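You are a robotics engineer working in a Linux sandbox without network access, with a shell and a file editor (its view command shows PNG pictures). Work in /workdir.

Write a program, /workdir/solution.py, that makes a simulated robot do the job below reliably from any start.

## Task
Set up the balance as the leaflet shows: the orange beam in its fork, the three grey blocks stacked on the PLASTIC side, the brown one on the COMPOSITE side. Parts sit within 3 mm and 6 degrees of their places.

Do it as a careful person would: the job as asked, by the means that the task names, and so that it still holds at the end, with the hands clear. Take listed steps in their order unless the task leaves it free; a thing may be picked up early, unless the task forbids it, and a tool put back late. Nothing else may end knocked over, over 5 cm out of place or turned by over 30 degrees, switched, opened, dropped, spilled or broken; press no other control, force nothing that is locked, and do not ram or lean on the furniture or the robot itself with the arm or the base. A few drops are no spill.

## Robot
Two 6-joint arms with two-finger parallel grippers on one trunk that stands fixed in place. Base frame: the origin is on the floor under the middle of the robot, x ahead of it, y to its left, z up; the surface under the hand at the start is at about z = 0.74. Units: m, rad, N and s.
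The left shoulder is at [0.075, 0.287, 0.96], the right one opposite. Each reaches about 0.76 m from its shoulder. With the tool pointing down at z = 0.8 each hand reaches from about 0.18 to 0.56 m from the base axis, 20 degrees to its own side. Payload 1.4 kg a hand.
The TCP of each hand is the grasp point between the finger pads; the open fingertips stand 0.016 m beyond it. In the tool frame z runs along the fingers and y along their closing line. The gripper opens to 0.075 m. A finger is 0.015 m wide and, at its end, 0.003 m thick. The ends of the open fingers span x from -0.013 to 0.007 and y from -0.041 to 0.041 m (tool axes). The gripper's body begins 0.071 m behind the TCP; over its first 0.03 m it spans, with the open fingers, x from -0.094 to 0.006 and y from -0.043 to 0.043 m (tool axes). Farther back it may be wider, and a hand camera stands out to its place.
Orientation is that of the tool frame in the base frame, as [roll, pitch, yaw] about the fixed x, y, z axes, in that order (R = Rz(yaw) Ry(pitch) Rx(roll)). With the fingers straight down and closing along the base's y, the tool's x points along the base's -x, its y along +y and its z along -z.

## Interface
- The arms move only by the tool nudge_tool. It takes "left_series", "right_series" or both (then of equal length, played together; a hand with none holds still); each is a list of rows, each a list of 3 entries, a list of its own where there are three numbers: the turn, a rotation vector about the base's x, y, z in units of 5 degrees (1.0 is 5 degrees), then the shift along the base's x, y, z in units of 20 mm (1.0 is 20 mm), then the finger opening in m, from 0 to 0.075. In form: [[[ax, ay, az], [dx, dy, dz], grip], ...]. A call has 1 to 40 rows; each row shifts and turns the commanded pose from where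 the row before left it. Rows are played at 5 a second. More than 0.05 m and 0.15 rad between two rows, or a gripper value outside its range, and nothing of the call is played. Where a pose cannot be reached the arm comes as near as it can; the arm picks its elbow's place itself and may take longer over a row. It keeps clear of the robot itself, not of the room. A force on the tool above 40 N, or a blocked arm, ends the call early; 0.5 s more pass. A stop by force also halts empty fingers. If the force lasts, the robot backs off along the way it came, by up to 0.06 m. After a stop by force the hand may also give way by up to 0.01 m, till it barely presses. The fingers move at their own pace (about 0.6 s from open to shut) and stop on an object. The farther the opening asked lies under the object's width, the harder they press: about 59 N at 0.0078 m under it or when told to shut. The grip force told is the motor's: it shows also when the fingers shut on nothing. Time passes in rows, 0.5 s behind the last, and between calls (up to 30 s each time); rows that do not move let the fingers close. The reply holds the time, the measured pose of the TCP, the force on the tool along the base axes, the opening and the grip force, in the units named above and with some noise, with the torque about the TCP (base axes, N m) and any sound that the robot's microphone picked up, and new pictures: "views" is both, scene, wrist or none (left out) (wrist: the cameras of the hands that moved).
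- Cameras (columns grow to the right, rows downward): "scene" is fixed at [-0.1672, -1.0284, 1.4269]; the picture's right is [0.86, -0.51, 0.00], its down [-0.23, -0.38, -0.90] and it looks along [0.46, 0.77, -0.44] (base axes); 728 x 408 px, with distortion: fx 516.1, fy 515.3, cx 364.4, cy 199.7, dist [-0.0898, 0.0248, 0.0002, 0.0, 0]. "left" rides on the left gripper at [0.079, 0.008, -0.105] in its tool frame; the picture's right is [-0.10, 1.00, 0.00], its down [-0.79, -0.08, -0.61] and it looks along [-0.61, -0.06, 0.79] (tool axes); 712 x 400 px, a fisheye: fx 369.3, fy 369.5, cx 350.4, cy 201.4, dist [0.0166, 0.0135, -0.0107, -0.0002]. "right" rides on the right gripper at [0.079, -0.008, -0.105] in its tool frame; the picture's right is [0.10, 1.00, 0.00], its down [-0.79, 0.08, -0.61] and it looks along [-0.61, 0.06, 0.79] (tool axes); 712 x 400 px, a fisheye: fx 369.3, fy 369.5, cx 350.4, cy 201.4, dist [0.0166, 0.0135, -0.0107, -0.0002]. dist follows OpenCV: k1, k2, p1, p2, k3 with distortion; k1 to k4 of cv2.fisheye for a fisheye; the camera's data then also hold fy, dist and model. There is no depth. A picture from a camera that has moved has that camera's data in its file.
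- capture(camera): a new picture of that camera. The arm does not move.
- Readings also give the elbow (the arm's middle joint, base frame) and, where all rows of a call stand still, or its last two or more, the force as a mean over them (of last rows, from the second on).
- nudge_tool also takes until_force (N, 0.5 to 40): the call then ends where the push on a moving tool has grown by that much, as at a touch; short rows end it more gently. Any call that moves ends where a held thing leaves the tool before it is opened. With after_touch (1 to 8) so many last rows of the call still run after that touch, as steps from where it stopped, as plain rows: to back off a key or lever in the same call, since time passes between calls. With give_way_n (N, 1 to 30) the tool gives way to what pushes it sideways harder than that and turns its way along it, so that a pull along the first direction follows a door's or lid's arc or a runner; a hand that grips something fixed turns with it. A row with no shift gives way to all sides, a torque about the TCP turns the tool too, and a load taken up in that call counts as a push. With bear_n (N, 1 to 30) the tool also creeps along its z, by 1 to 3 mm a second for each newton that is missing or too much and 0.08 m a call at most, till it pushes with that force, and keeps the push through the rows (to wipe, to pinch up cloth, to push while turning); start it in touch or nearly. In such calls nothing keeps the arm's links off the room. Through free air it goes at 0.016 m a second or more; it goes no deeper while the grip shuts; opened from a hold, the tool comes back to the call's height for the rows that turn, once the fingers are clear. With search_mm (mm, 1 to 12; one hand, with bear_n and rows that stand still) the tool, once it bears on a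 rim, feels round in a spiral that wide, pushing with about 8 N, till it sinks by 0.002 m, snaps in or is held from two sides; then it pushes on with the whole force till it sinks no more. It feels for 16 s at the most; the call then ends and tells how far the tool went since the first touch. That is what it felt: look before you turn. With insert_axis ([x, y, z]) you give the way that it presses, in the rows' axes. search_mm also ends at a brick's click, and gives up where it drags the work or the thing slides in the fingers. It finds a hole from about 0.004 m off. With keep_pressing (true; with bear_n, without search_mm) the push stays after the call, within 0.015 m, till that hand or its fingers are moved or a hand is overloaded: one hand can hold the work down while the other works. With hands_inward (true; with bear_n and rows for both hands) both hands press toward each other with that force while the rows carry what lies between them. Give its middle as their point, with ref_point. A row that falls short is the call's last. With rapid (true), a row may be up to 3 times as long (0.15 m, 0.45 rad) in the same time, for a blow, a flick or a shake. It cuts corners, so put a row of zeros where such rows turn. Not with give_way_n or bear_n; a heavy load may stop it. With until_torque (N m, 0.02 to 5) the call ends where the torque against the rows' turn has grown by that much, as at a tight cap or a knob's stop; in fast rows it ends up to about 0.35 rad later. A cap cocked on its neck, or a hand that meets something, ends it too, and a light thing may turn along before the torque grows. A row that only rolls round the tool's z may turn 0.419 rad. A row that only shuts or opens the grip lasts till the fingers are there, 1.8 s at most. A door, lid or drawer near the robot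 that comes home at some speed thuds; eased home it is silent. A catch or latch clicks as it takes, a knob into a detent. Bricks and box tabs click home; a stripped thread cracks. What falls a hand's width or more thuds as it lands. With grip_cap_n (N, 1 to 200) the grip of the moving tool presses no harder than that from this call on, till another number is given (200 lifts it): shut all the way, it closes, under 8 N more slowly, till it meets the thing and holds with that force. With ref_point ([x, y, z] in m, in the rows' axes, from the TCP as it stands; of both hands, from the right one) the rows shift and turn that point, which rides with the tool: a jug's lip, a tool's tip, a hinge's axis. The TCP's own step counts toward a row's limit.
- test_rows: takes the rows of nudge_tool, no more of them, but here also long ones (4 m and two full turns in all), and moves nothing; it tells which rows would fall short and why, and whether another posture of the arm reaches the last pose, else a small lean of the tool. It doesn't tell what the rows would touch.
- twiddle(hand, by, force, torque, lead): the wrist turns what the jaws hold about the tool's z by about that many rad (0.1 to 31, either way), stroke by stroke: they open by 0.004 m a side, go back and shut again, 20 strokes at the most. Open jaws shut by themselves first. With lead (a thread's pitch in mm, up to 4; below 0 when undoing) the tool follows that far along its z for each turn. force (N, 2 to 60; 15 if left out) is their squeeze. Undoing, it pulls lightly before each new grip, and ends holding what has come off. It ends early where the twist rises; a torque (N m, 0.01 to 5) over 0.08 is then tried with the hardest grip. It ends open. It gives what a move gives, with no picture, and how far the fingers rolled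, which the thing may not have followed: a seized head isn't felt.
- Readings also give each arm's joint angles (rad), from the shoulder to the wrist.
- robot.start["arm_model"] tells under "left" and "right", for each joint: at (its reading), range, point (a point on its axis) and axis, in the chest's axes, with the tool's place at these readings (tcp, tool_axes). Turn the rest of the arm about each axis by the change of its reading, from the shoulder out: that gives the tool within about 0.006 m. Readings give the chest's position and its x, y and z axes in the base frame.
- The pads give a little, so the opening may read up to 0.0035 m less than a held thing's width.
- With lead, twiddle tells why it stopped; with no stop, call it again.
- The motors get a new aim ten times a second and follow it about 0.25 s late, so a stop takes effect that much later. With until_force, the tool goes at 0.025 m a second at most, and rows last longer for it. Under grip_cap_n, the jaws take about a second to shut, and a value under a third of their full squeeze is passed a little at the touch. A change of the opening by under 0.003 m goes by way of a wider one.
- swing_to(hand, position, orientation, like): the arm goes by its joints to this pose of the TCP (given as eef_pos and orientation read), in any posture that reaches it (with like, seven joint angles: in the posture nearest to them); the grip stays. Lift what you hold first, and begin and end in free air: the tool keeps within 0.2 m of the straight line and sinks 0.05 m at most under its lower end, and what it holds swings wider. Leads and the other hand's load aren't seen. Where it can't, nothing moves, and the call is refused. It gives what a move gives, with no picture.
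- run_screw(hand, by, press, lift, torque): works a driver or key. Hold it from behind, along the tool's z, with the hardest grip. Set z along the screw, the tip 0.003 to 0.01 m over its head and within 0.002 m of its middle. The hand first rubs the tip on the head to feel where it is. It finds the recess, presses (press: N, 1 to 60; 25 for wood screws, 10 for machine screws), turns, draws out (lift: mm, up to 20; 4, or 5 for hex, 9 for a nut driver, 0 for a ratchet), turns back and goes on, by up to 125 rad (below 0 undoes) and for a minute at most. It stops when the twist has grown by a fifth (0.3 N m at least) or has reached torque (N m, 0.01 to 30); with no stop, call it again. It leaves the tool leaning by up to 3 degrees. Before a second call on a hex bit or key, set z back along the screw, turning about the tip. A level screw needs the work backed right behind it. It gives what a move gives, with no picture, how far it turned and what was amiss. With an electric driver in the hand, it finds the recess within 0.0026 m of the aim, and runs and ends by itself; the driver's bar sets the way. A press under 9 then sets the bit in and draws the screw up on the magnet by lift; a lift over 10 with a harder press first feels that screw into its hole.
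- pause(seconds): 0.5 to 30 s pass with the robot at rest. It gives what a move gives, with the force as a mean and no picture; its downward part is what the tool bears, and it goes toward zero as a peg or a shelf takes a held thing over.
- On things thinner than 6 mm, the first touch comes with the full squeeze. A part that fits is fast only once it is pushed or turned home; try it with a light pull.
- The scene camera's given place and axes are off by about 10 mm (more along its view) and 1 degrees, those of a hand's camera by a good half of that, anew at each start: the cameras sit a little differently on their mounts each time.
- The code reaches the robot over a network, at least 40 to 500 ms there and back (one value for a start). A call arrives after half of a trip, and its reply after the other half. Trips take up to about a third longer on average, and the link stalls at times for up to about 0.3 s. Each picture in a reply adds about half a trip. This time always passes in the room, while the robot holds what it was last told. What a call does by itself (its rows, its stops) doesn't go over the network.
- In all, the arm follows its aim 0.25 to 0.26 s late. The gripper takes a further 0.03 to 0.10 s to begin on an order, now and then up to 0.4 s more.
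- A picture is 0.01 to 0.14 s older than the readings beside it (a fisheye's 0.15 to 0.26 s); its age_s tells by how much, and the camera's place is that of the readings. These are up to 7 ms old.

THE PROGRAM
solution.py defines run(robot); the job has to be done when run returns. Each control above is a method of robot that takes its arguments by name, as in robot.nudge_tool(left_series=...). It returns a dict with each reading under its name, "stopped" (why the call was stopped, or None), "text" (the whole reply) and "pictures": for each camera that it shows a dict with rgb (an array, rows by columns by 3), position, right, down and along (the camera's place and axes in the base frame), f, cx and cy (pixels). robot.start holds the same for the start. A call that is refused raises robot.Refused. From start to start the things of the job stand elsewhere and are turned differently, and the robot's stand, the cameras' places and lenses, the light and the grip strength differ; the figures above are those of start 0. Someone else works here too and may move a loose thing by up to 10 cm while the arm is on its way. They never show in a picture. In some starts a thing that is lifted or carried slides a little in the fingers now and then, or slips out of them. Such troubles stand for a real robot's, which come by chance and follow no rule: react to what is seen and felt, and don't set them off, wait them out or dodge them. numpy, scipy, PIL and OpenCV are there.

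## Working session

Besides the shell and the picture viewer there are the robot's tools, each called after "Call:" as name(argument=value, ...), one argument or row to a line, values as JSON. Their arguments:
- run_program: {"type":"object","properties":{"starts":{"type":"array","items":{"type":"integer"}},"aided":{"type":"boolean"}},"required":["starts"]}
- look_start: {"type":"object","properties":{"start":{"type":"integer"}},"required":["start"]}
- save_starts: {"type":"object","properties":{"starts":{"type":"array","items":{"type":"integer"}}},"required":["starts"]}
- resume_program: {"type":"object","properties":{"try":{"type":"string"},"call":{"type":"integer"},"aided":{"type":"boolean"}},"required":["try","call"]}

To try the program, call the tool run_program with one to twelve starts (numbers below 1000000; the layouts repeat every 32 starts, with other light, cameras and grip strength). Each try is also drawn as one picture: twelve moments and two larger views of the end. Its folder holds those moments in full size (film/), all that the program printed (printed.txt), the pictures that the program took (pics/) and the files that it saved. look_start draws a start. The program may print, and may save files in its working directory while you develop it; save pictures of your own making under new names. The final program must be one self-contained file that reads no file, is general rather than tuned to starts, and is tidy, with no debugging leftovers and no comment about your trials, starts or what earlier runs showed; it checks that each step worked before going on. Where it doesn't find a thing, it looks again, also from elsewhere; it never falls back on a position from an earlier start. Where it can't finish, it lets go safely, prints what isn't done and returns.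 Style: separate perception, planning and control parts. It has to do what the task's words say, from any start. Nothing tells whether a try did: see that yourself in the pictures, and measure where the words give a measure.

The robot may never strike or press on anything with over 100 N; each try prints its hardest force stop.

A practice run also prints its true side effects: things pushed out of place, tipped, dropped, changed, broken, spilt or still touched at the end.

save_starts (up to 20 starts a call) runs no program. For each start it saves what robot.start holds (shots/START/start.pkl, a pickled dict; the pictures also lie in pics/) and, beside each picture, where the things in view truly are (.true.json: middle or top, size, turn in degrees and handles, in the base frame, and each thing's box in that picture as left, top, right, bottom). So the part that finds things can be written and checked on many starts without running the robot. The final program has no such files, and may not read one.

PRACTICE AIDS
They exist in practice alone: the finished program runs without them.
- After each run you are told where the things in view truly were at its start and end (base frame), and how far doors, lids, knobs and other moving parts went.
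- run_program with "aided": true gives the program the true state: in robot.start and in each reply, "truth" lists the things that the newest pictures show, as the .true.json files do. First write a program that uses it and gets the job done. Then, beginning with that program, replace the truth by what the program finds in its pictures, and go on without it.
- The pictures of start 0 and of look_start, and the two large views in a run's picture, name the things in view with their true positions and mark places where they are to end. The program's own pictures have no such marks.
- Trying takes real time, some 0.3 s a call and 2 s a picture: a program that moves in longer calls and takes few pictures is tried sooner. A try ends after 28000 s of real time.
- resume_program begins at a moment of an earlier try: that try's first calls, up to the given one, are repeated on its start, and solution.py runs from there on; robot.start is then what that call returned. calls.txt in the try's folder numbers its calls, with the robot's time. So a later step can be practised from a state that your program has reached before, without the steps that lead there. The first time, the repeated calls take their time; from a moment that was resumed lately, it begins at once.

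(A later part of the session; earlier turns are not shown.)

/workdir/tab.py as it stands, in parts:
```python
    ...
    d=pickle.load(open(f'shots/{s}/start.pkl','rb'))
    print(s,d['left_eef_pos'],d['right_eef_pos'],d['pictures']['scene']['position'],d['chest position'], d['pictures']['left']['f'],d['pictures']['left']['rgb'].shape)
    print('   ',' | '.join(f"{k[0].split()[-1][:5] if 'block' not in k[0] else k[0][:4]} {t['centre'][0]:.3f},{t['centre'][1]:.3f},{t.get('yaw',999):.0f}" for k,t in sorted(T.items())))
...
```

View /tmp/m_scene0.png

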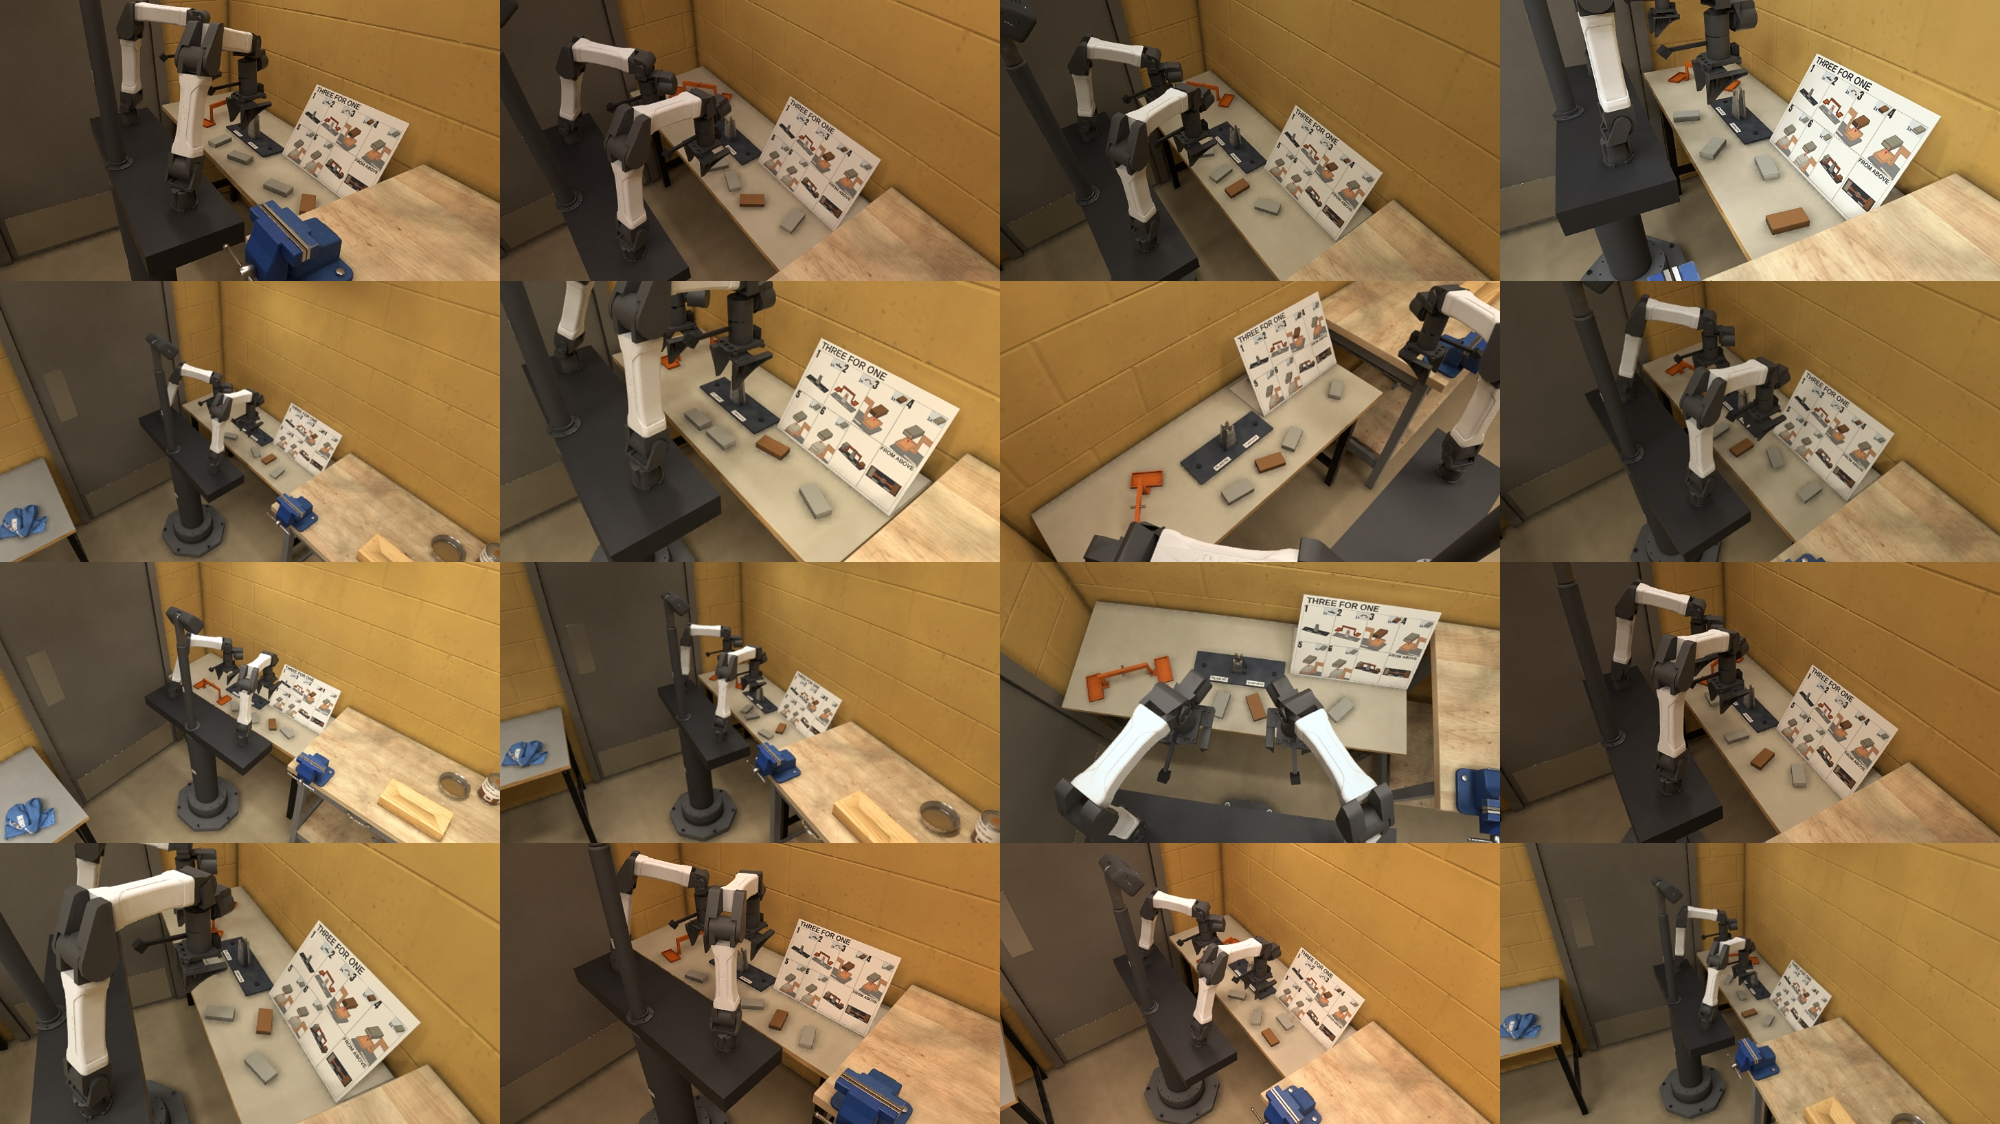

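```bash
cd /workdir; python3 -c "
import cv2
im=cv2.imread('shots/3/pics/000_scene.png'); cv2.imwrite('/tmp/a.png',cv2.resize(im[50:330,230:660],None,fx=4,fy=4,interpolation=cv2.INTER_CUBIC))
im=cv2.imread('shots/6/pics/000_scene.png'); cv2.imwrite('/tmp/b.png',cv2.resize(im[0:400,130:560],None,fx=3.5,fy=3.5,interpolation=cv2.INTER_CUBIC))
"
```

```text
(no output)
```

View /tmp/a.png

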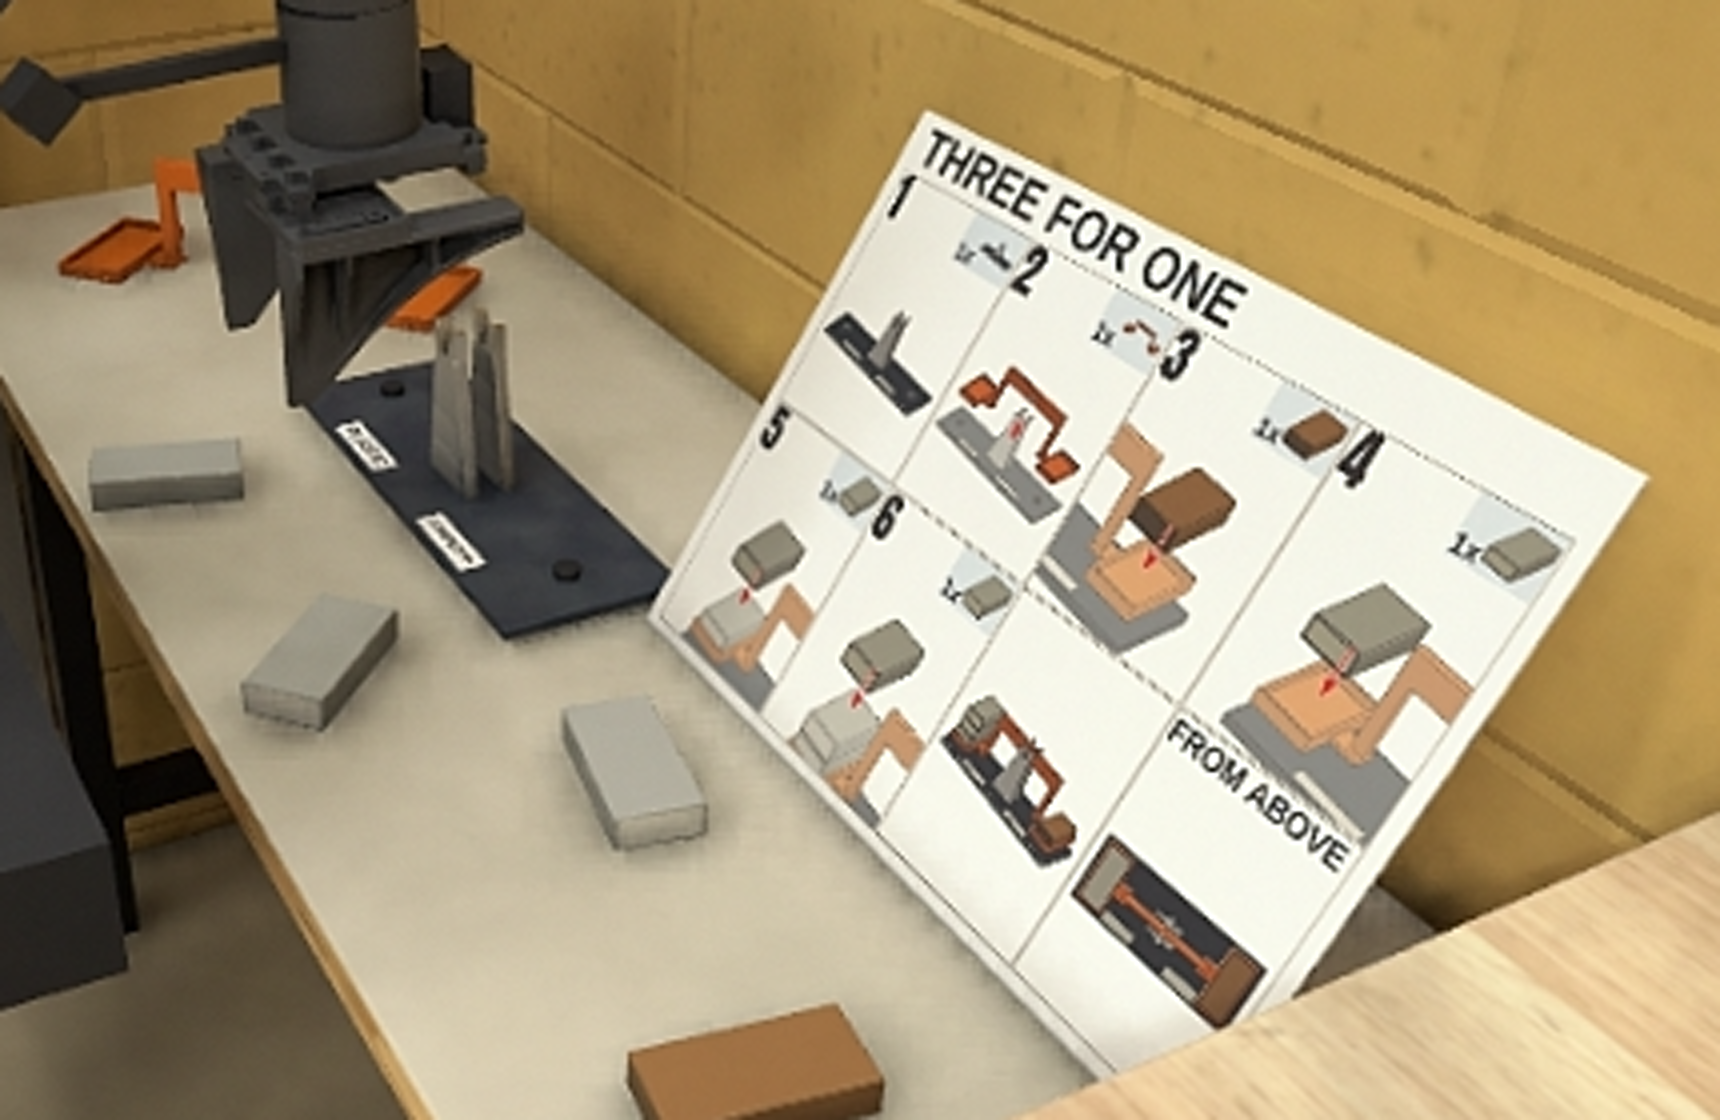

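View /tmp/b.png

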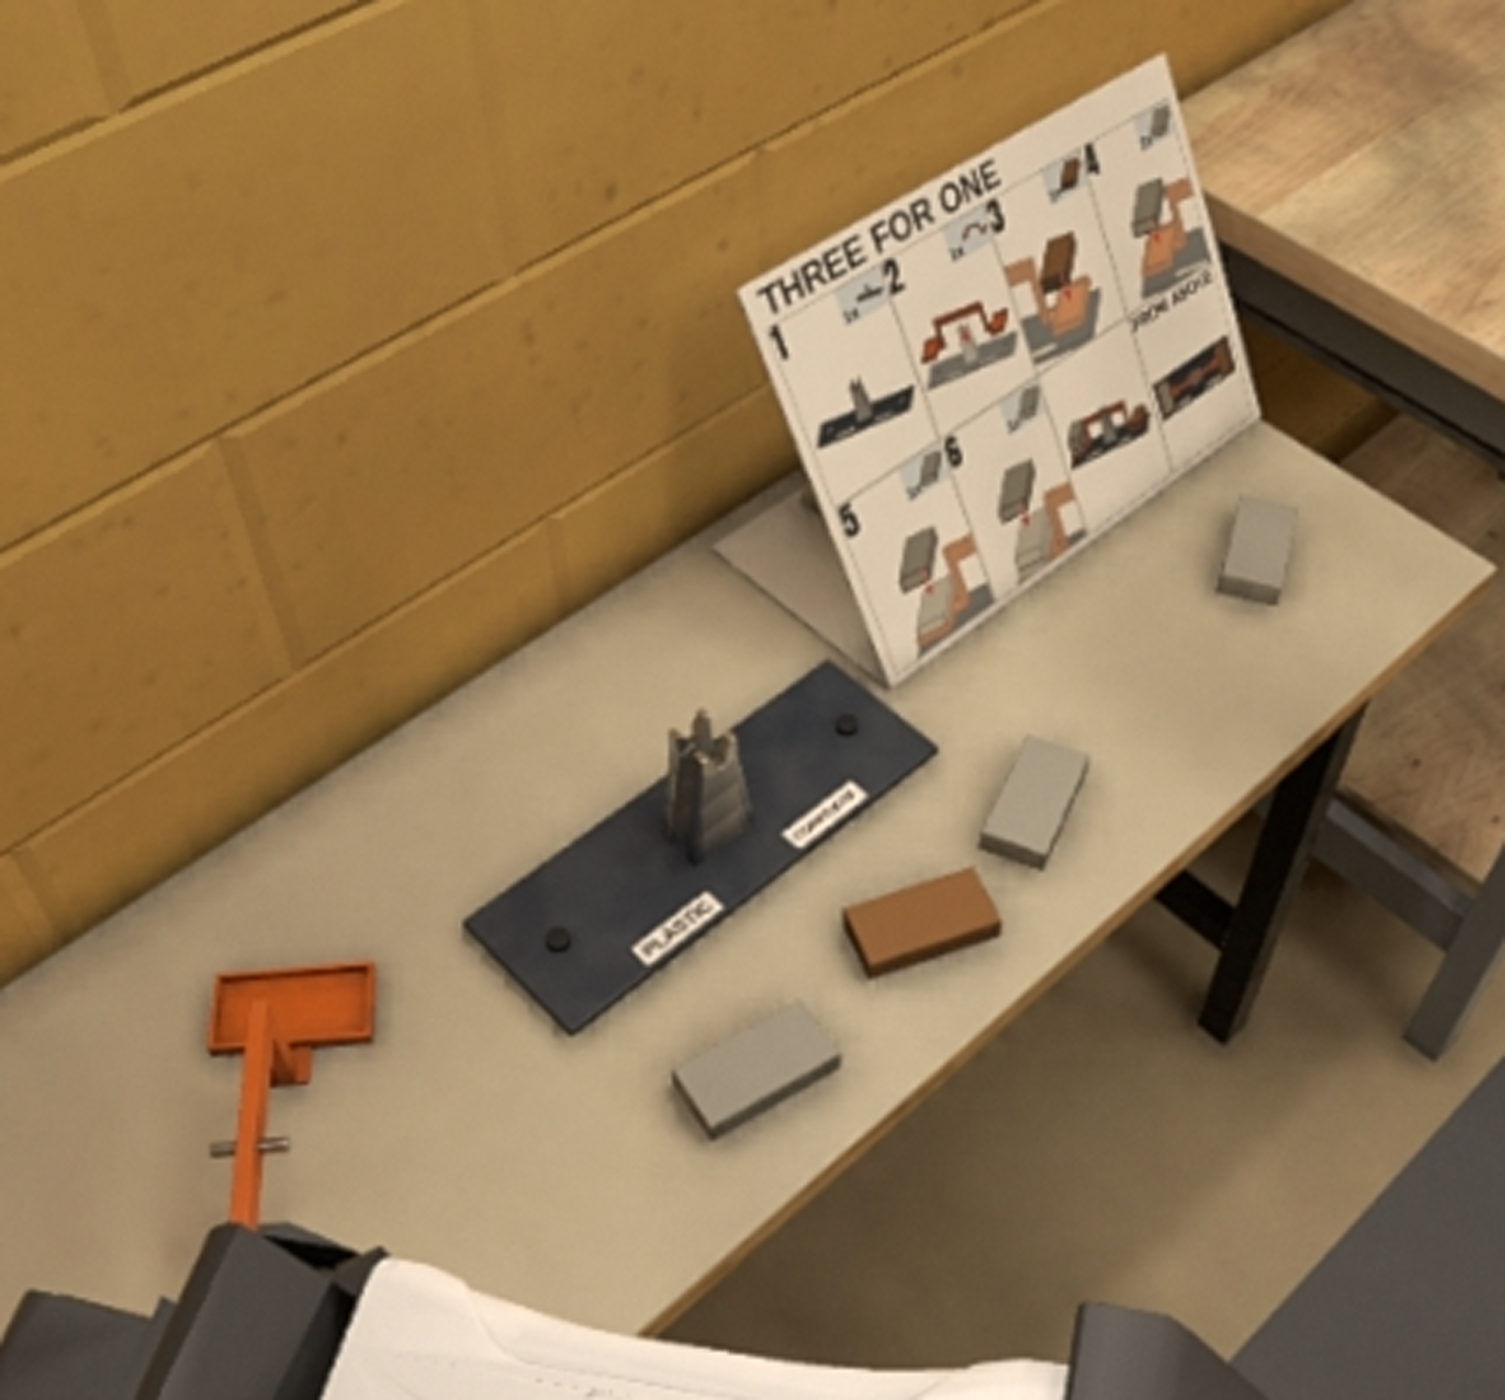

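View /tmp/m_scene1.png

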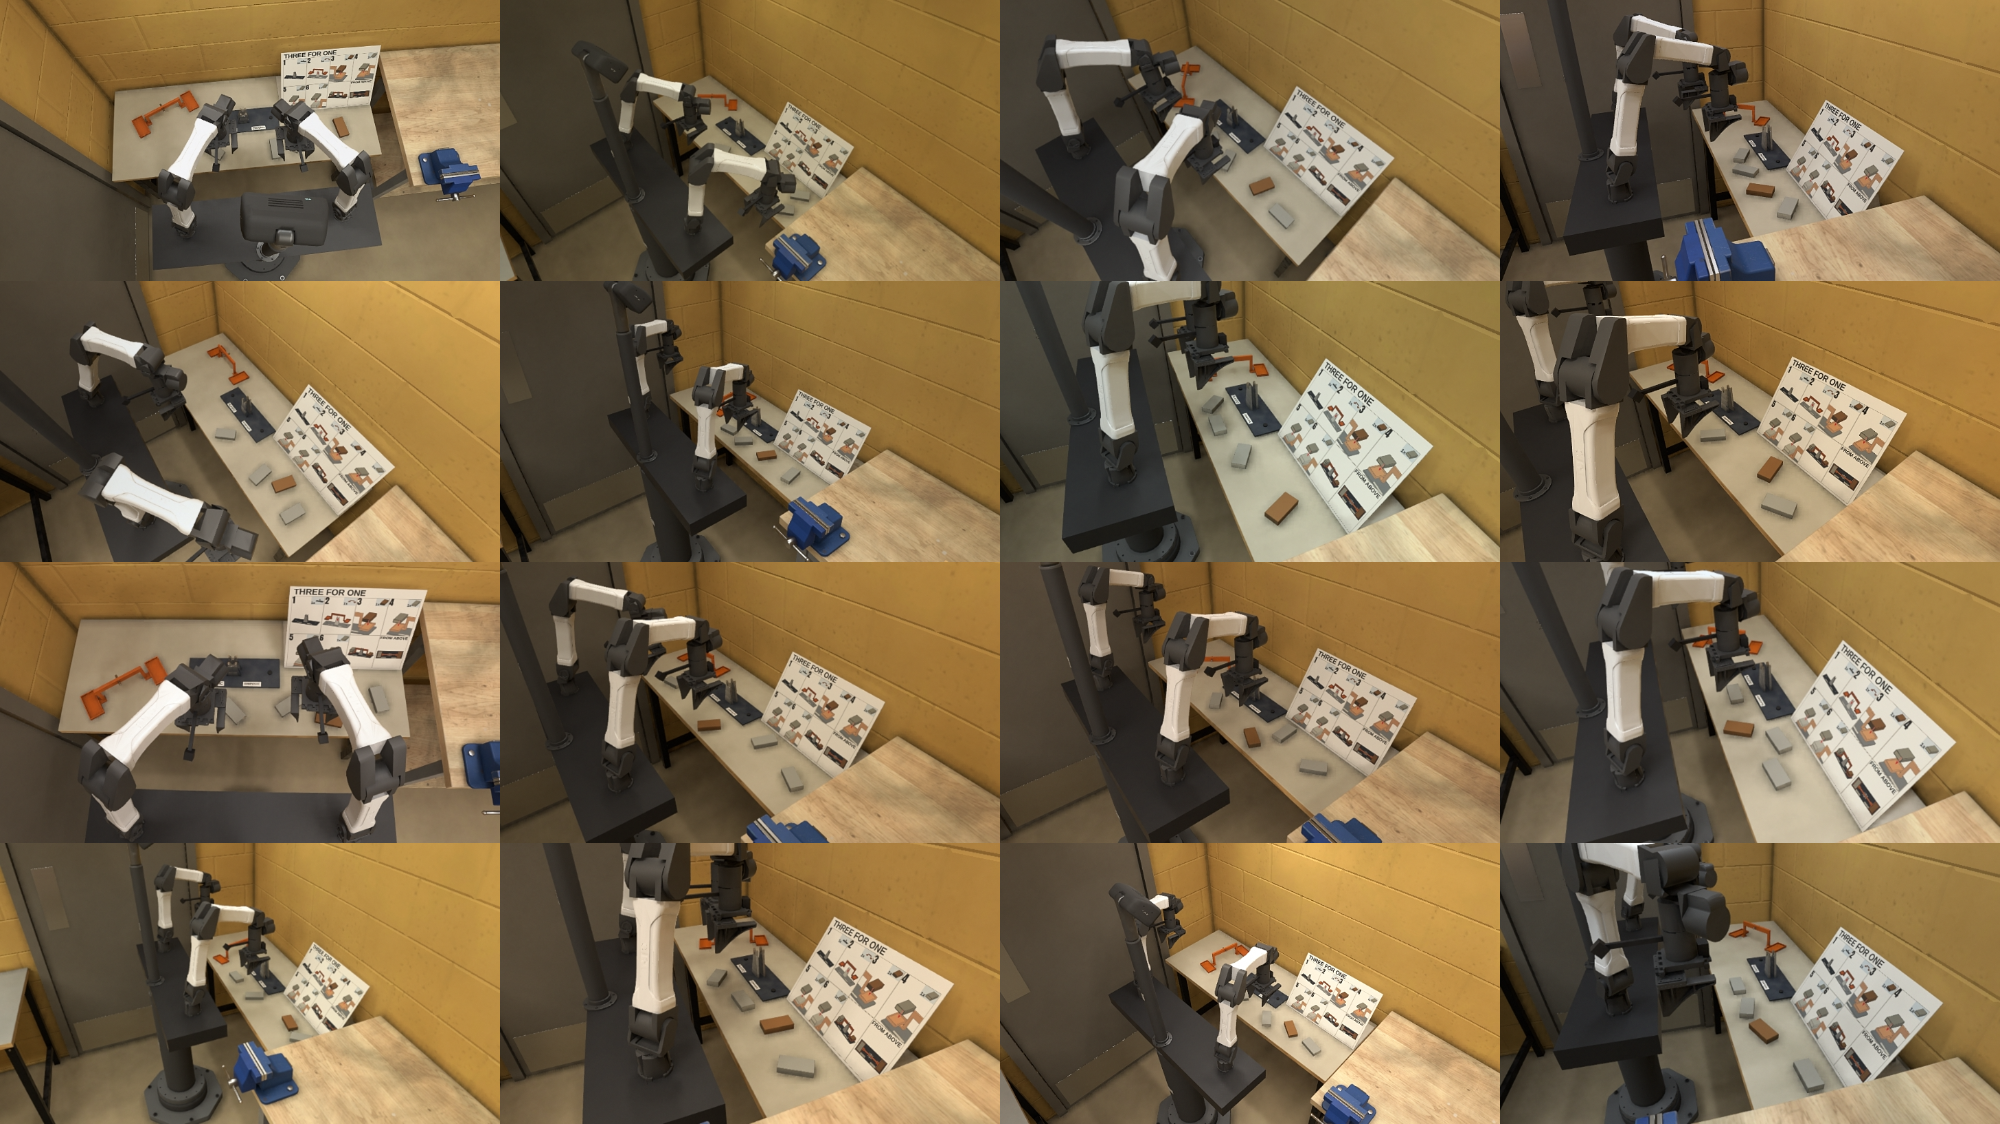

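```bash
mkdir -p /workdir/dev; cd /workdir/dev; cat > kin.py <<'E'
import numpy as np
from scipy.spatial.transform import Rotation as Rot
def rotv(v): return Rot.from_rotvec(v).as_matrix()
def logm(R): return Rot.from_matrix(R).as_rotvec()
def Rz(a): return rotv([0,0,a])
def Ry(a): return rotv([0,a,0])
def Rx(a): return rotv([a,0,0])
def T(R=np.eye(3),p=(0,0,0)):
    M=np.eye(4);M[:3,:3]=R;M[:3,3]=p;return M
def inv(M): return T(M[:3,:3].T,-M[:3,:3].T@M[:3,3])
DOWN=np.diag([-1.,1,-1])
IDX=[0,1,3,4,5,6]
class Kin:
    def __init__(s,start,side):
        m=start['arm_model'][side]
        C=np.array(start['chest axes']).T; c=np.array(start['chest position'])
        s.q0=np.array(m['at'])[IDX]; s.rng=np.array(m['range'])[IDX]
        s.pt=np.array(m['point'])[IDX]@C.T+c; s.ax=np.array(m['axis'])[IDX]@C.T
        s.ax/=np.linalg.norm(s.ax,axis=1)[:,None]
        s.T0=T(Rot.from_matrix(C@np.array(m['tool_axes']).T).as_matrix(),C@np.array(m['tcp'])+c)
    def fk(s,q,full=False):
        M=np.eye(4);P=[];A=[]
        for i in range(6):
            P.append(M[:3,:3]@s.pt[i]+M[:3,3]);A.append(M[:3,:3]@s.ax[i])
            R=rotv(s.ax[i]*(q[i]-s.q0[i]));M=M@T(R,s.pt[i]-R@s.pt[i])
        M=M@s.T0
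        return (M,np.array(P),np.array(A)) if full else M
    def ik(s,G,q=None,margin=0.03):
        q=(s.q0 if q is None else q).copy()
        for it in range(60):
            M,P,A=s.fk(q,True)
            e=np.r_[G[:3,3]-M[:3,3],0.2*logm(G[:3,:3]@M[:3,:3].T)]
            if np.linalg.norm(e)<1e-4: break
            J=np.vstack([np.cross(A,M[:3,3]-P).T,0.2*A.T])
            d=J.T@np.linalg.solve(J@J.T+1e-4*np.eye(6),e)
            d*=min(1,0.4/np.abs(d).max())
            q=np.clip(q+d,s.rng[:,0]+margin,s.rng[:,1]-margin)
        return q,np.linalg.norm(e)
def tool(p,yaw=0,tilt=0,roll=0):
    return T(Rz(np.radians(yaw))@Ry(-np.radians(tilt))@Rx(np.radians(roll))@DOWN,p)
E
cat > t1.py <<'E'
from kin import *
import pickle
d=pickle.load(open('../shots/0/start.pkl','rb'))
for side in ['left','right']:
    K=Kin(d,side)
    M,P,A=K.fk(np.array([0,0,np.pi/2,0,np.pi/2,0]),True)
    print(side,np.round(M,4),np.round(P,4),np.round(A,3),sep='\n')
def mint(K,p,yaw=0,roll=0):
    for t in range(0,80,2):
        q,e=K.ik(tool(p,yaw,t,roll))
        if e<5e-4: return t,np.round(q,2)
L,R=Kin(d,'left'),Kin(d,'right')
for x,y in [(0.627,-0.06),(0.627,0.04),(0.627,0.14),(0.577,-0.06),(0.527,-0.06),(0.477,-0.06)]:
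    print(x,y,'L plast',mint(L,[x-0.025,y+0.127,0.78]),mint(L,[x-0.025,y+0.127,0.86]),'R comp',mint(R,[x-0.025,y-0.127,0.78]),'L comp',mint(L,[x-0.025,y-0.127,0.78]))
    print('   beam: L yaw-90',mint(L,[x,y+0.04,0.86],-90),'R yaw 90',mint(R,[x,y-0.04,0.86],90))
E
python3 t1.py
```

```text
left
[[-0.0000e+00  4.0000e-04  1.0000e+00  5.6540e-01]
 [-0.0000e+00  1.0000e+00 -4.0000e-04  2.9990e-01]
 [-1.0000e+00 -0.0000e+00 -0.0000e+00  1.2399e+00]
 [ 0.0000e+00  0.0000e+00  0.0000e+00  1.0000e+00]]
[[0.0601 0.3001 0.9191]
 [0.0802 0.3001 0.96  ]
 [0.0801 0.3001 1.224 ]
 [0.3252 0.3    1.2839]
 [0.3991 0.2999 1.3235]
 [0.4344 0.2999 1.2839]]
[[ 0.  0. -1.]
 [ 0.  1.  0.]
 [ 0.  1.  0.]
 [ 0.  1.  0.]
 [-0.  0.  1.]
 [-1.  0.  0.]]
right
[[-1.0000e-04  4.0000e-04  1.0000e+00  5.6520e-01]
 [ 0.0000e+00  1.0000e+00 -4.0000e-04 -3.0010e-01]
 [-1.0000e+00  0.0000e+00 -1.0000e-04  1.2399e+00]
 [ 0.0000e+00  0.0000e+00  0.0000e+00  1.0000e+00]]
[[ 0.0599 -0.2999  0.9191]
 [ 0.0799 -0.2999  0.96  ]
 [ 0.0799 -0.2999  1.224 ]
 [ 0.3249 -0.3     1.284 ]
 [ 0.3989 -0.3     1.3234]
 [ 0.4342 -0.3001  1.284 ]]
[[ 0.  0.  1.]
 [ 0.  1.  0.]
 [ 0.  1.  0.]
 [ 0.  1.  0.]
 [-0. -0. -1.]
 [ 1. -0. -0.]]
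0.627 -0.06 L plast (26, array([0.43, 1.34, 0.49, 0.9 , 1.75, 0.39])) (30, array([0.44, 1.18, 0.51, 0.97, 1.78, 0.39])) R comp (16, array([0.21, 1.36, 0.42, 1.09, 1.63, 0.2 ])) L comp None
   beam: L yaw-90 (76, array([ 0.29,  1.51,  0.24,  0.53,  0.38, -0.68])) R yaw 90 None
0.627 0.04 L plast (18, array([0.24, 1.3 , 0.55, 0.99, 1.65, 0.23])) (22, array([0.25, 1.14, 0.56, 1.07, 1.66, 0.23])) R comp (24, array([0.39, 1.33, 0.5 , 0.92, 1.73, 0.36])) L comp (52, array([0.72, 1.45, 0.46, 0.48, 2.12, 0.5 ]))
   beam: L yaw-90 (78, array([ 0.12,  1.49,  0.24,  0.91,  0.24, -1.05])) R yaw 90 (76, array([ 0.26,  1.42,  0.4 ,  0.52,  0.35, -0.74]))
0.627 0.14 L plast (14, array([0.06, 1.31, 0.52, 1.07, 1.59, 0.06])) (18, array([0.06, 1.14, 0.54, 1.15, 1.59, 0.06])) R comp (36, array([0.58, 1.47, 0.27, 0.85, 1.9 , 0.49])) L comp (32, array([0.53, 1.44, 0.31, 0.89, 1.84, 0.46]))
   beam: L yaw-90 None R yaw 90 None
0.577 -0.06 L plast (14, array([0.44, 1.36, 0.42, 1.14, 1.67, 0.43])) (18, array([0.45, 1.22, 0.38, 1.25, 1.71, 0.43])) R comp (4, array([0.21, 1.38, 0.38, 1.32, 1.59, 0.21])) L comp (72, array([0.95, 1.64, 0.3 , 0.14, 2.46, 0.41]))
   beam: L yaw-90 (54, array([ 0.39,  1.28,  0.44,  0.94,  0.72, -0.96])) R yaw 90 (38, array([ 0.25,  1.31,  0.24,  1.39,  0.93, -1.26]))
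0.527 -0.06 L plast (2, array([0.45, 1.38, 0.39, 1.35, 1.59, 0.45])) (8, array([0.47, 1.12, 0.57, 1.32, 1.63, 0.46])) R comp (0, array([0.23, 1.09, 0.96, 1.09, 1.57, 0.23])) L comp (58, array([0.98, 1.53, 0.32, 0.57, 2.35, 0.67]))
   beam: L yaw-90 (32, array([ 0.52,  1.23,  0.39,  1.22,  1.09, -0.97])) R yaw 90 (8, array([ 0.44,  1.17,  0.47,  1.44,  1.44, -1.13]))
0.477 -0.06 L plast (0, array([0.49, 1.07, 1.01, 1.06, 1.57, 0.49])) (0, array([0.49, 1.  , 0.82, 1.32, 1.57, 0.49])) R comp (0, array([0.25, 0.88, 1.38, 0.89, 1.57, 0.25])) L comp (48, array([1.02, 1.43, 0.41, 0.77, 2.26, 0.83]))
   beam: L yaw-90 (14, array([ 0.66,  1.29,  0.24,  1.46,  1.38, -0.9 ])) R yaw 90 (0, array([ 0.53,  0.93,  0.95,  1.26,  1.57, -1.04]))
```

```bash
cd /workdir/dev; cat > ex_common.py <<'E'
import pickle,cv2
LOG=[]
def pose_of(r,side):
    return T(Rot.from_euler('xyz',r[side+'_orientation']).as_matrix(),r[side+'_eef_pos'])
class Arm:
    def __init__(s,robot,side):
        s.robot=robot;s.side=side;s.K=Kin(robot.start,side);s.cmd=pose_of(robot.start,side);s.grip=0.075;s.r=robot.start
    def rows(s,G,step=0.04,astep=0.12):
        dp=G[:3,3]-s.cmd[:3,3];dr=logm(G[:3,:3]@s.cmd[:3,:3].T)
        n=int(max(1,np.ceil(np.linalg.norm(dp)/step),np.ceil(np.linalg.norm(dr)/astep)))
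        s.cmd=G.copy()
        return [[list(np.degrees(dr)/5/n),list(dp/0.02/n),s.grip]]*n
    def go(s,*Gs,views='none',still=1,step=0.04,**kw):
        rows=[]
        for G in Gs: rows+=s.rows(G,step)
        rows+=[[[0,0,0],[0,0,0],s.grip]]*still
        while rows:
            last=len(rows)<=40
            r=s.robot.nudge_tool(**{s.side+'_series':rows[:40]},views=views if last else 'none',**kw);rows=rows[40:]
        s.r=r;M=pose_of(r,s.side)
        print(s.side,'t',r['time_s'],'err mm',np.round((M[:3,3]-s.cmd[:3,3])*1e3,1),'deg',np.round(np.degrees(logm(M[:3,:3]@s.cmd[:3,:3].T)),1),'F',r[s.side+'_wrist_force'],'w',r[s.side+'_width'],r['stopped'])
        if views!='none': LOG.append(dict(r,cmd=s.cmd.copy(),side=s.side))
        return r
def dump(name): pickle.dump(LOG,open(name,'wb'))
E
cat > ex1.py <<'E'
def run(robot):
    L,R=Arm(robot,'left'),Arm(robot,'right')
    r=R.go(tool([0.3,-0.35,1.0]));print(r['text'])
    for i in range(3): R.go()
    # beam at 0.41,0.374
    for p,y,t in [([0.30,0.37,1.0],0,0),([0.36,0.37,0.93],0,0),([0.40,0.37,0.88],0,-15),([0.36,0.37,0.87],0,15),([0.33,0.37,0.84],0,35),([0.36,0.46,0.86],0,10),([0.36,0.28,0.86],0,10),
                  ([0.36,0.30,0.88],45,10),([0.43,0.27,0.88],90,0),([0.41,0.38,0.88],90,0),([0.40,0.46,0.88],-75,0),([0.35,0.44,0.88],-40,10),([0.35,0.25,0.95],0,0),
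                  ([0.40,0.04,0.95],0,0),([0.47,0.04,0.92],0,-10),([0.45,0.04,0.89],0,10),([0.43,0.04,0.87],0,35),([0.45,0.08,0.89],-45,10),([0.477,0.09,0.89],-85,10),([0.43,0.16,0.83],0,10),([0.3,0.3,1.0],0,0)]:
        G=tool(p,y,t);q,e=L.K.ik(G);print(p,y,t,'ik',round(e,4))
        L.go(G,views='wrist',still=3)
    for p,y,t in [([0.42,-0.35,0.98],0,25),([0.46,-0.27,0.97],0,25),([0.46,-0.43,0.97],0,25),([0.45,-0.27,0.87],0,25),([0.45,-0.43,0.87],0,25),([0.35,-0.2,0.95],0,0),([0.477,-0.01,0.89],85,10),([0.45,0.0,0.89],45,10),([0.35,-0.2,0.95],0,0)]:
        G=tool(p,y,t);q,e=R.K.ik(G);print(p,y,t,'ik',round(e,4))
        R.go(G,views='wrist',still=3)
    dump('ex1.pkl')
E
cat kin.py ex_common.py ex1.py > ../solution.py
```

```text
(no output)
```

Call:
run_program(
  starts=[7],
  aided=true,
)

```text
start 7: the program ran to its end; ended at 82 s after 34 calls; force stops 0; side effects: none; picture: runs/004_start7/film.png
truly, at the start (base frame, m): orange beam middle [0.41, 0.374, 0.781], turned -75.0 degrees; plastic block middle [0.418, -0.447, 0.75], turned 92.0 degrees; plastic block middle [0.417, -0.25, 0.75], turned -23.0 degrees; plastic block middle [0.317, 0.001, 0.75], turned -82.0 degrees; composite block middle [0.342, -0.132, 0.75], turned 94.0 degrees; balance stand middle [0.477, 0.04, 0.796], turned -90.0 degrees; balance leaflet middle [0.596, -0.345, 0.873], turned -90.0 degrees
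truly, at the end (base frame, m): orange beam middle [0.41, 0.374, 0.781], turned -75.0 degrees; plastic block middle [0.418, -0.447, 0.75], turned 92.0 degrees; plastic block middle [0.417, -0.25, 0.75], turned -23.0 degrees; plastic block middle [0.317, 0.001, 0.75], turned -82.0 degrees; composite block middle [0.342, -0.132, 0.75], turned 94.0 degrees; balance leaflet middle [0.596, -0.345, 0.873], turned -90.0 degrees; balance stand middle [0.477, 0.04, 0.796], turned -90.0 degrees
truly, parts that move: vice jaw slides from 0 (shut) to 80 (open) mm: -0 at the start, -0 to -0 on the way, -0 at the end
, -2.3, -1.3] w 0.075 None
[0.4, 0.46, 0.88] -75 0 ik 0.0
left t 33.5 err mm [-0.1 -1.4 -4. ] deg [-0.2  1.1 -0.1] F [5.0, 0.3, 0.1] w 0.075 None
[0.35, 0.44, 0.88] -40 10 ik 0.0
left t 36.1 err mm [ 0.8  0.1 -1.8] deg [ 0.   0.8 -0.7] F [2.0, 0.3, 0.4] w 0.075 None
[0.35, 0.25, 0.95] 0 0 ik 0.0
left t 38.7 err mm [0.1 1.  1.4] deg [-0.8 -0.5 -0.2] F [-3.2, 2.0, -1.1] w 0.075 None
[0.4, 0.04, 0.95] 0 0 ik 0.0139
left t 41.2 err mm [ 3.1 -2.4  2.9] deg [-1.7 -0.9 -0.3] F [-6.8, 5.0, -2.9] w 0.075 None
[0.47, 0.04, 0.92] 0 -10 ik 0.0757
left t 42.3 err mm [-66.9  -2.5  32.9] deg [ -1.7 -10.9  -0.2] F [-6.1, 4.6, -2.7] w 0.075 None
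[0.45, 0.04, 0.89] 0 10 ik 0.0001
left t 44.2 err mm [-70.5  -0.1  24.3] deg [ 0.3 -9.4 -0.4] F [3.2, -2.6, 0.8] w 0.075 None
[0.43, 0.04, 0.87] 0 35 ik 0.0
left t 46.4 err mm [-71.5   1.1  23.4] deg [ 0.2 -9.3 -0.4] F [3.9, -3.2, 0.1] w 0.075 None
[0.45, 0.08, 0.89] -45 10 ik 0.0
left t 49.4 err mm [-71.1  -0.5  29.6] deg [-7.5 -7.6 -0.2] F [-3.5, 0.6, -0.3] w 0.075 None
[0.477, 0.09, 0.89] -85 10 ik 0.0001
left t 52.0 err mm [-71.8   0.2  31.1] deg [-10.1  -1.1  -0.1] F [-5.3, 0.5, -1.1] w 0.075 None
[0.43, 0.16, 0.83] 0 10 ik 0.0001
left t 56.0 err mm [-72.9  -1.3  26.1] deg [-0.4 -9.4 -1.1] F [2.6, -3.6, -0.1] w 0.075 None
[0.3, 0.3, 1.0] 0 0 ik 0.0
left t 58.8 err mm [-70.7   1.5  26.2] deg [ 0.2 -9.7 -0.2] F [-0.6, -1.5, -2.6] w 0.075 None
[0.42, -0.35, 0.98] 0 25 ik 0.0
right t 61.0 err mm [-1.1 -3.1  2.4] deg [-0.4 -0.6 -0.1] F [0.8, -2.1, 1.5] w 0.0751 None
[0.46, -0.27, 0.97] 0 25 ik 0.0
right t 62.9 err mm [-4.8  0.8 -0.6] deg [0.3 0.2 0.3] F [-3.9, -0.6, -1.6] w 0.0751 None
[0.46, -0.43, 0.97] 0 25 ik 0.0
right t 65.1 err mm [-3.1 -0.5  2.3] deg [-0.4 -0.4 -0.5] F [-4.8, 1.9, -2.2] w 0.0751 None
[0.45, -0.27, 0.87] 0 25 ik 0.0001
right t 67.5 err mm [0.3 2.4 6.6] deg [ 0.4 -1.2  0.4] F [0.8, -0.2, 2.0] w 0.0751 None
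[0.45, -0.43, 0.87] 0 25 ik 0.0
right t 69.7 err mm [-1.8  1.9  2.6] deg [-0.4 -0.5 -0.5] F [-3.4, 2.0, 0.1] w 0.0751 None
[0.35, -0.2, 0.95] 0 0 ik 0.0
right t 72.6 err mm [-0.6 -1.9  1.6] deg [ 0.1 -0.4  0. ] F [-2.3, -0.1, -1.8] w 0.0751 None
[0.477, -0.01, 0.89] 85 10 ik 0.013
right t 76.1 err mm [ 1.5 -5.2 10.6] deg [ 0.4 -1.3 -2. ] F [-3.6, -3.0, 1.6] w 0.0751 None
[0.45, 0.0, 0.89] 45 10 ik 0.0
right t 78.7 err mm [-3.6 -4.5 -7.3] deg [-0.3  1.  -1.2] F [5.3, 2.9, 0.4] w 0.0751 None
[0.35, -0.2, 0.95] 0 0 ik 0.0
right t 81.5 err mm [ 3.3 -0.2 -1. ] deg [-0.1 -0.1 -0.5] F [4.2, 0.5, 0.9] w 0.0751 None
```

```bash
cd /workdir; ls runs/004_start7 runs/004_start7/pics | head -30; ls; head -45 runs/004_start7/printed.txt; cat runs/004_start7/calls.txt | cut -c1-200 | sed -n 15,22p
```

```text
runs/004_start7:
calls.txt
ex1.pkl
film
film.png
pics
printed.txt
solution.py

runs/004_start7/pics:
000_left.json
000_left.png
000_right.json
000_right.png
000_scene.json
000_scene.png
005_left.json
005_left.png
007_left.json
007_left.png
008_left.json
008_left.png
009_left.json
009_left.png
011_left.json
011_left.png
012_left.json
012_left.png
013_left.json
013_left.png
dev
pics
runs
shots
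solution.py
start0
tab.py
right t 1.5 err mm [-0.5  0.8 -6.8] deg [ 0.3  0.7 -0.3] F [0.1, 0.8, -1.9] w 0.0751 None
time_s: 1.5
left_eef_pos: [0.3214, 0.1001, 0.9648]
left_orientation: [3.138, 0.011, -3.14]
left_wrist_force: [-0.1, 0.6, -0.1]
left_moment: [-0.02, -0.01, 0.04]
left_width: 0.075
left_finger_force: 0.1
left_joint angles: [0.583, 0.353, 0.0, 1.468, 1.314, 1.58, 0.585]
left_elbow: [0.151, 0.238, 1.2076]
right_eef_pos: [0.2995, -0.3492, 0.9932]
right_orientation: [3.136, -0.012, 3.136]
right_wrist_force: [0.1, 0.8, -1.9]
right_moment: [-0.01, -0.04, -0.06]
right_width: 0.0751
right_finger_force: 0.0
right_joint angles: [-0.175, 0.072, 0.0, 1.702, 1.382, 1.567, -0.169]
right_elbow: [0.0981, -0.3085, 1.2217]
right joints allow a turn about the tool's z of: [2.269, -1.92]
chest position: [0.0001, 0.0, 0.9601]
chest axes: [[1.0, 0.0, 0.0], [0.0, 1.0, 0.0], [0.0, 0.0, 1.0]]
right t 2.4 err mm [-0.4  0.8 -6.7] deg [ 0.3  0.7 -0.3] F [0.2, 0.2, -2.6] w 0.0751 None
right t 3.2 err mm [-0.4  0.8 -6.7] deg [ 0.3  0.6 -0.3] F [-0.4, 1.1, -2.0] w 0.0751 None
right t 4.1 err mm [-0.4  0.7 -6.6] deg [ 0.3  0.6 -0.3] F [-1.3, 0.6, -2.4] w 0.0751 None
[0.3, 0.37, 1.0] 0 0 ik 0.0001
left t 6.8 err mm [ 1.8  3.3 -2.3] deg [ 0.9 -0.1  0.2] F [-2.0, -1.1, -2.3] w 0.075 None
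[0.36, 0.37, 0.93] 0 0 ik 0.0
left t 8.8 err mm [-3.4  2.9  1.2] deg [0.8 0.2 0.1] F [-4.5, -0.5, -1.2] w 0.075 None
[0.4, 0.37, 0.88] 0 -15 ik 0.0
left t 10.8 err mm [-0.2 -0.5  1. ] deg [-0.4 -0.8  0.2] F [-5.6, 0.3, -0.7] w 0.075 None
[0.36, 0.37, 0.87] 0 15 ik 0.0
left t 13.2 err mm [-0.5 -1.  -2.2] deg [0.1 0.7 0.2] F [3.3, 0.6, 0.2] w 0.075 None
[0.33, 0.37, 0.84] 0 35 ik 0.0
left t 15.2 err mm [ 1.4 -0.8 -1.7] deg [-0.   0.9  0.2] F [3.3, -0.4, 0.0] w 0.075 None
[0.36, 0.46, 0.86] 0 10 ik 0.0
left t 17.4 err mm [ 0.9 -4.2  1.6] deg [-0.2 -0.7 -0.1] F [-3.4, -3.0, -0.2] w 0.075 None
[0.36, 0.28, 0.86] 0 10 ik 0.0
left t 19.8 err mm [-1.2  0.3 -2.6] deg [-0.5  0.6 -0.3] F [2.6, 0.3, -1.2] w 0.075 None
[0.36, 0.3, 0.88] 45 10 ik 0.0
left t 22.6 err mm [-1.7 -2.  -5.8] deg [-0.6  0.8 -0.8] F [-0.5, -1.0, -1.8] w 0.075 None
[0.43, 0.27, 0.88] 90 0 ik 0.0
left t 25.4 err mm [-0.2  1.6  1.5] deg [ 0.7 -0.7 -0.6] F [-4.2, 0.0, -0.7] w 0.075 None
[0.41, 0.38, 0.88] 90 0 ik 0.0
left t 27.3 err mm [-1.2  1.2  1.9] deg [ 0.8 -0.3  0.2] F [-2.9, -2.3, -1.3] w 0.075 None
[0.4, 0.46, 0.88] -75 0 ik 0.0
15 33.5 s nudge_tool
16 36.1 s nudge_tool
17 38.7 s nudge_tool
18 41.2 s nudge_tool
19 42.3 s nudge_tool
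20 44.2 s nudge_tool
21 46.4 s nudge_tool
22 49.4 s nudge_tool
```

```bash
cd /workdir/dev; cat > mont.py <<'E'
import sys,pickle,cv2,numpy as np
def mont(ims,cols,out,scale=1.0,labels=None):
    ims=[cv2.resize(np.ascontiguousarray(i),None,fx=scale,fy=scale,interpolation=cv2.INTER_CUBIC if scale>1 else cv2.INTER_AREA) for i in ims]
    h=max(i.shape[0] for i in ims);w=max(i.shape[1] for i in ims)
    ims=[np.pad(i,((0,h-i.shape[0]),(0,w-i.shape[1]),(0,0))) for i in ims]
    if labels is not None:
        for i,l in zip(ims,labels): cv2.putText(i,str(l),(4,16),0,0.55,(0,255,0),2)
    while len(ims)%cols: ims.append(np.zeros_like(ims[0]))
    cv2.imwrite(out,np.vstack([np.hstack(ims[i:i+cols]) for i in range(0,len(ims),cols)])[:,:,::-1])
if __name__=='__main__':
    L=pickle.load(open(sys.argv[1],'rb'));ids=eval(sys.argv[2])
    mont([L[i]['pictures'][L[i]['side']]['rgb'][::-1,::-1] for i in ids],int(sys.argv[3]),'/tmp/a.png',float(sys.argv[4]) if len(sys.argv)>4 else 1,ids)
E
python3 mont.py ../runs/004_start7/ex1.pkl "range(12)" 3 0.9; cp /tmp/a.png /tmp/b.png;  python3 mont.py ../runs/004_start7/ex1.pkl "[13,15,16,17,18,21,22,23,24,25,27,28]" 3 0.9
```

```text
(no output)
```

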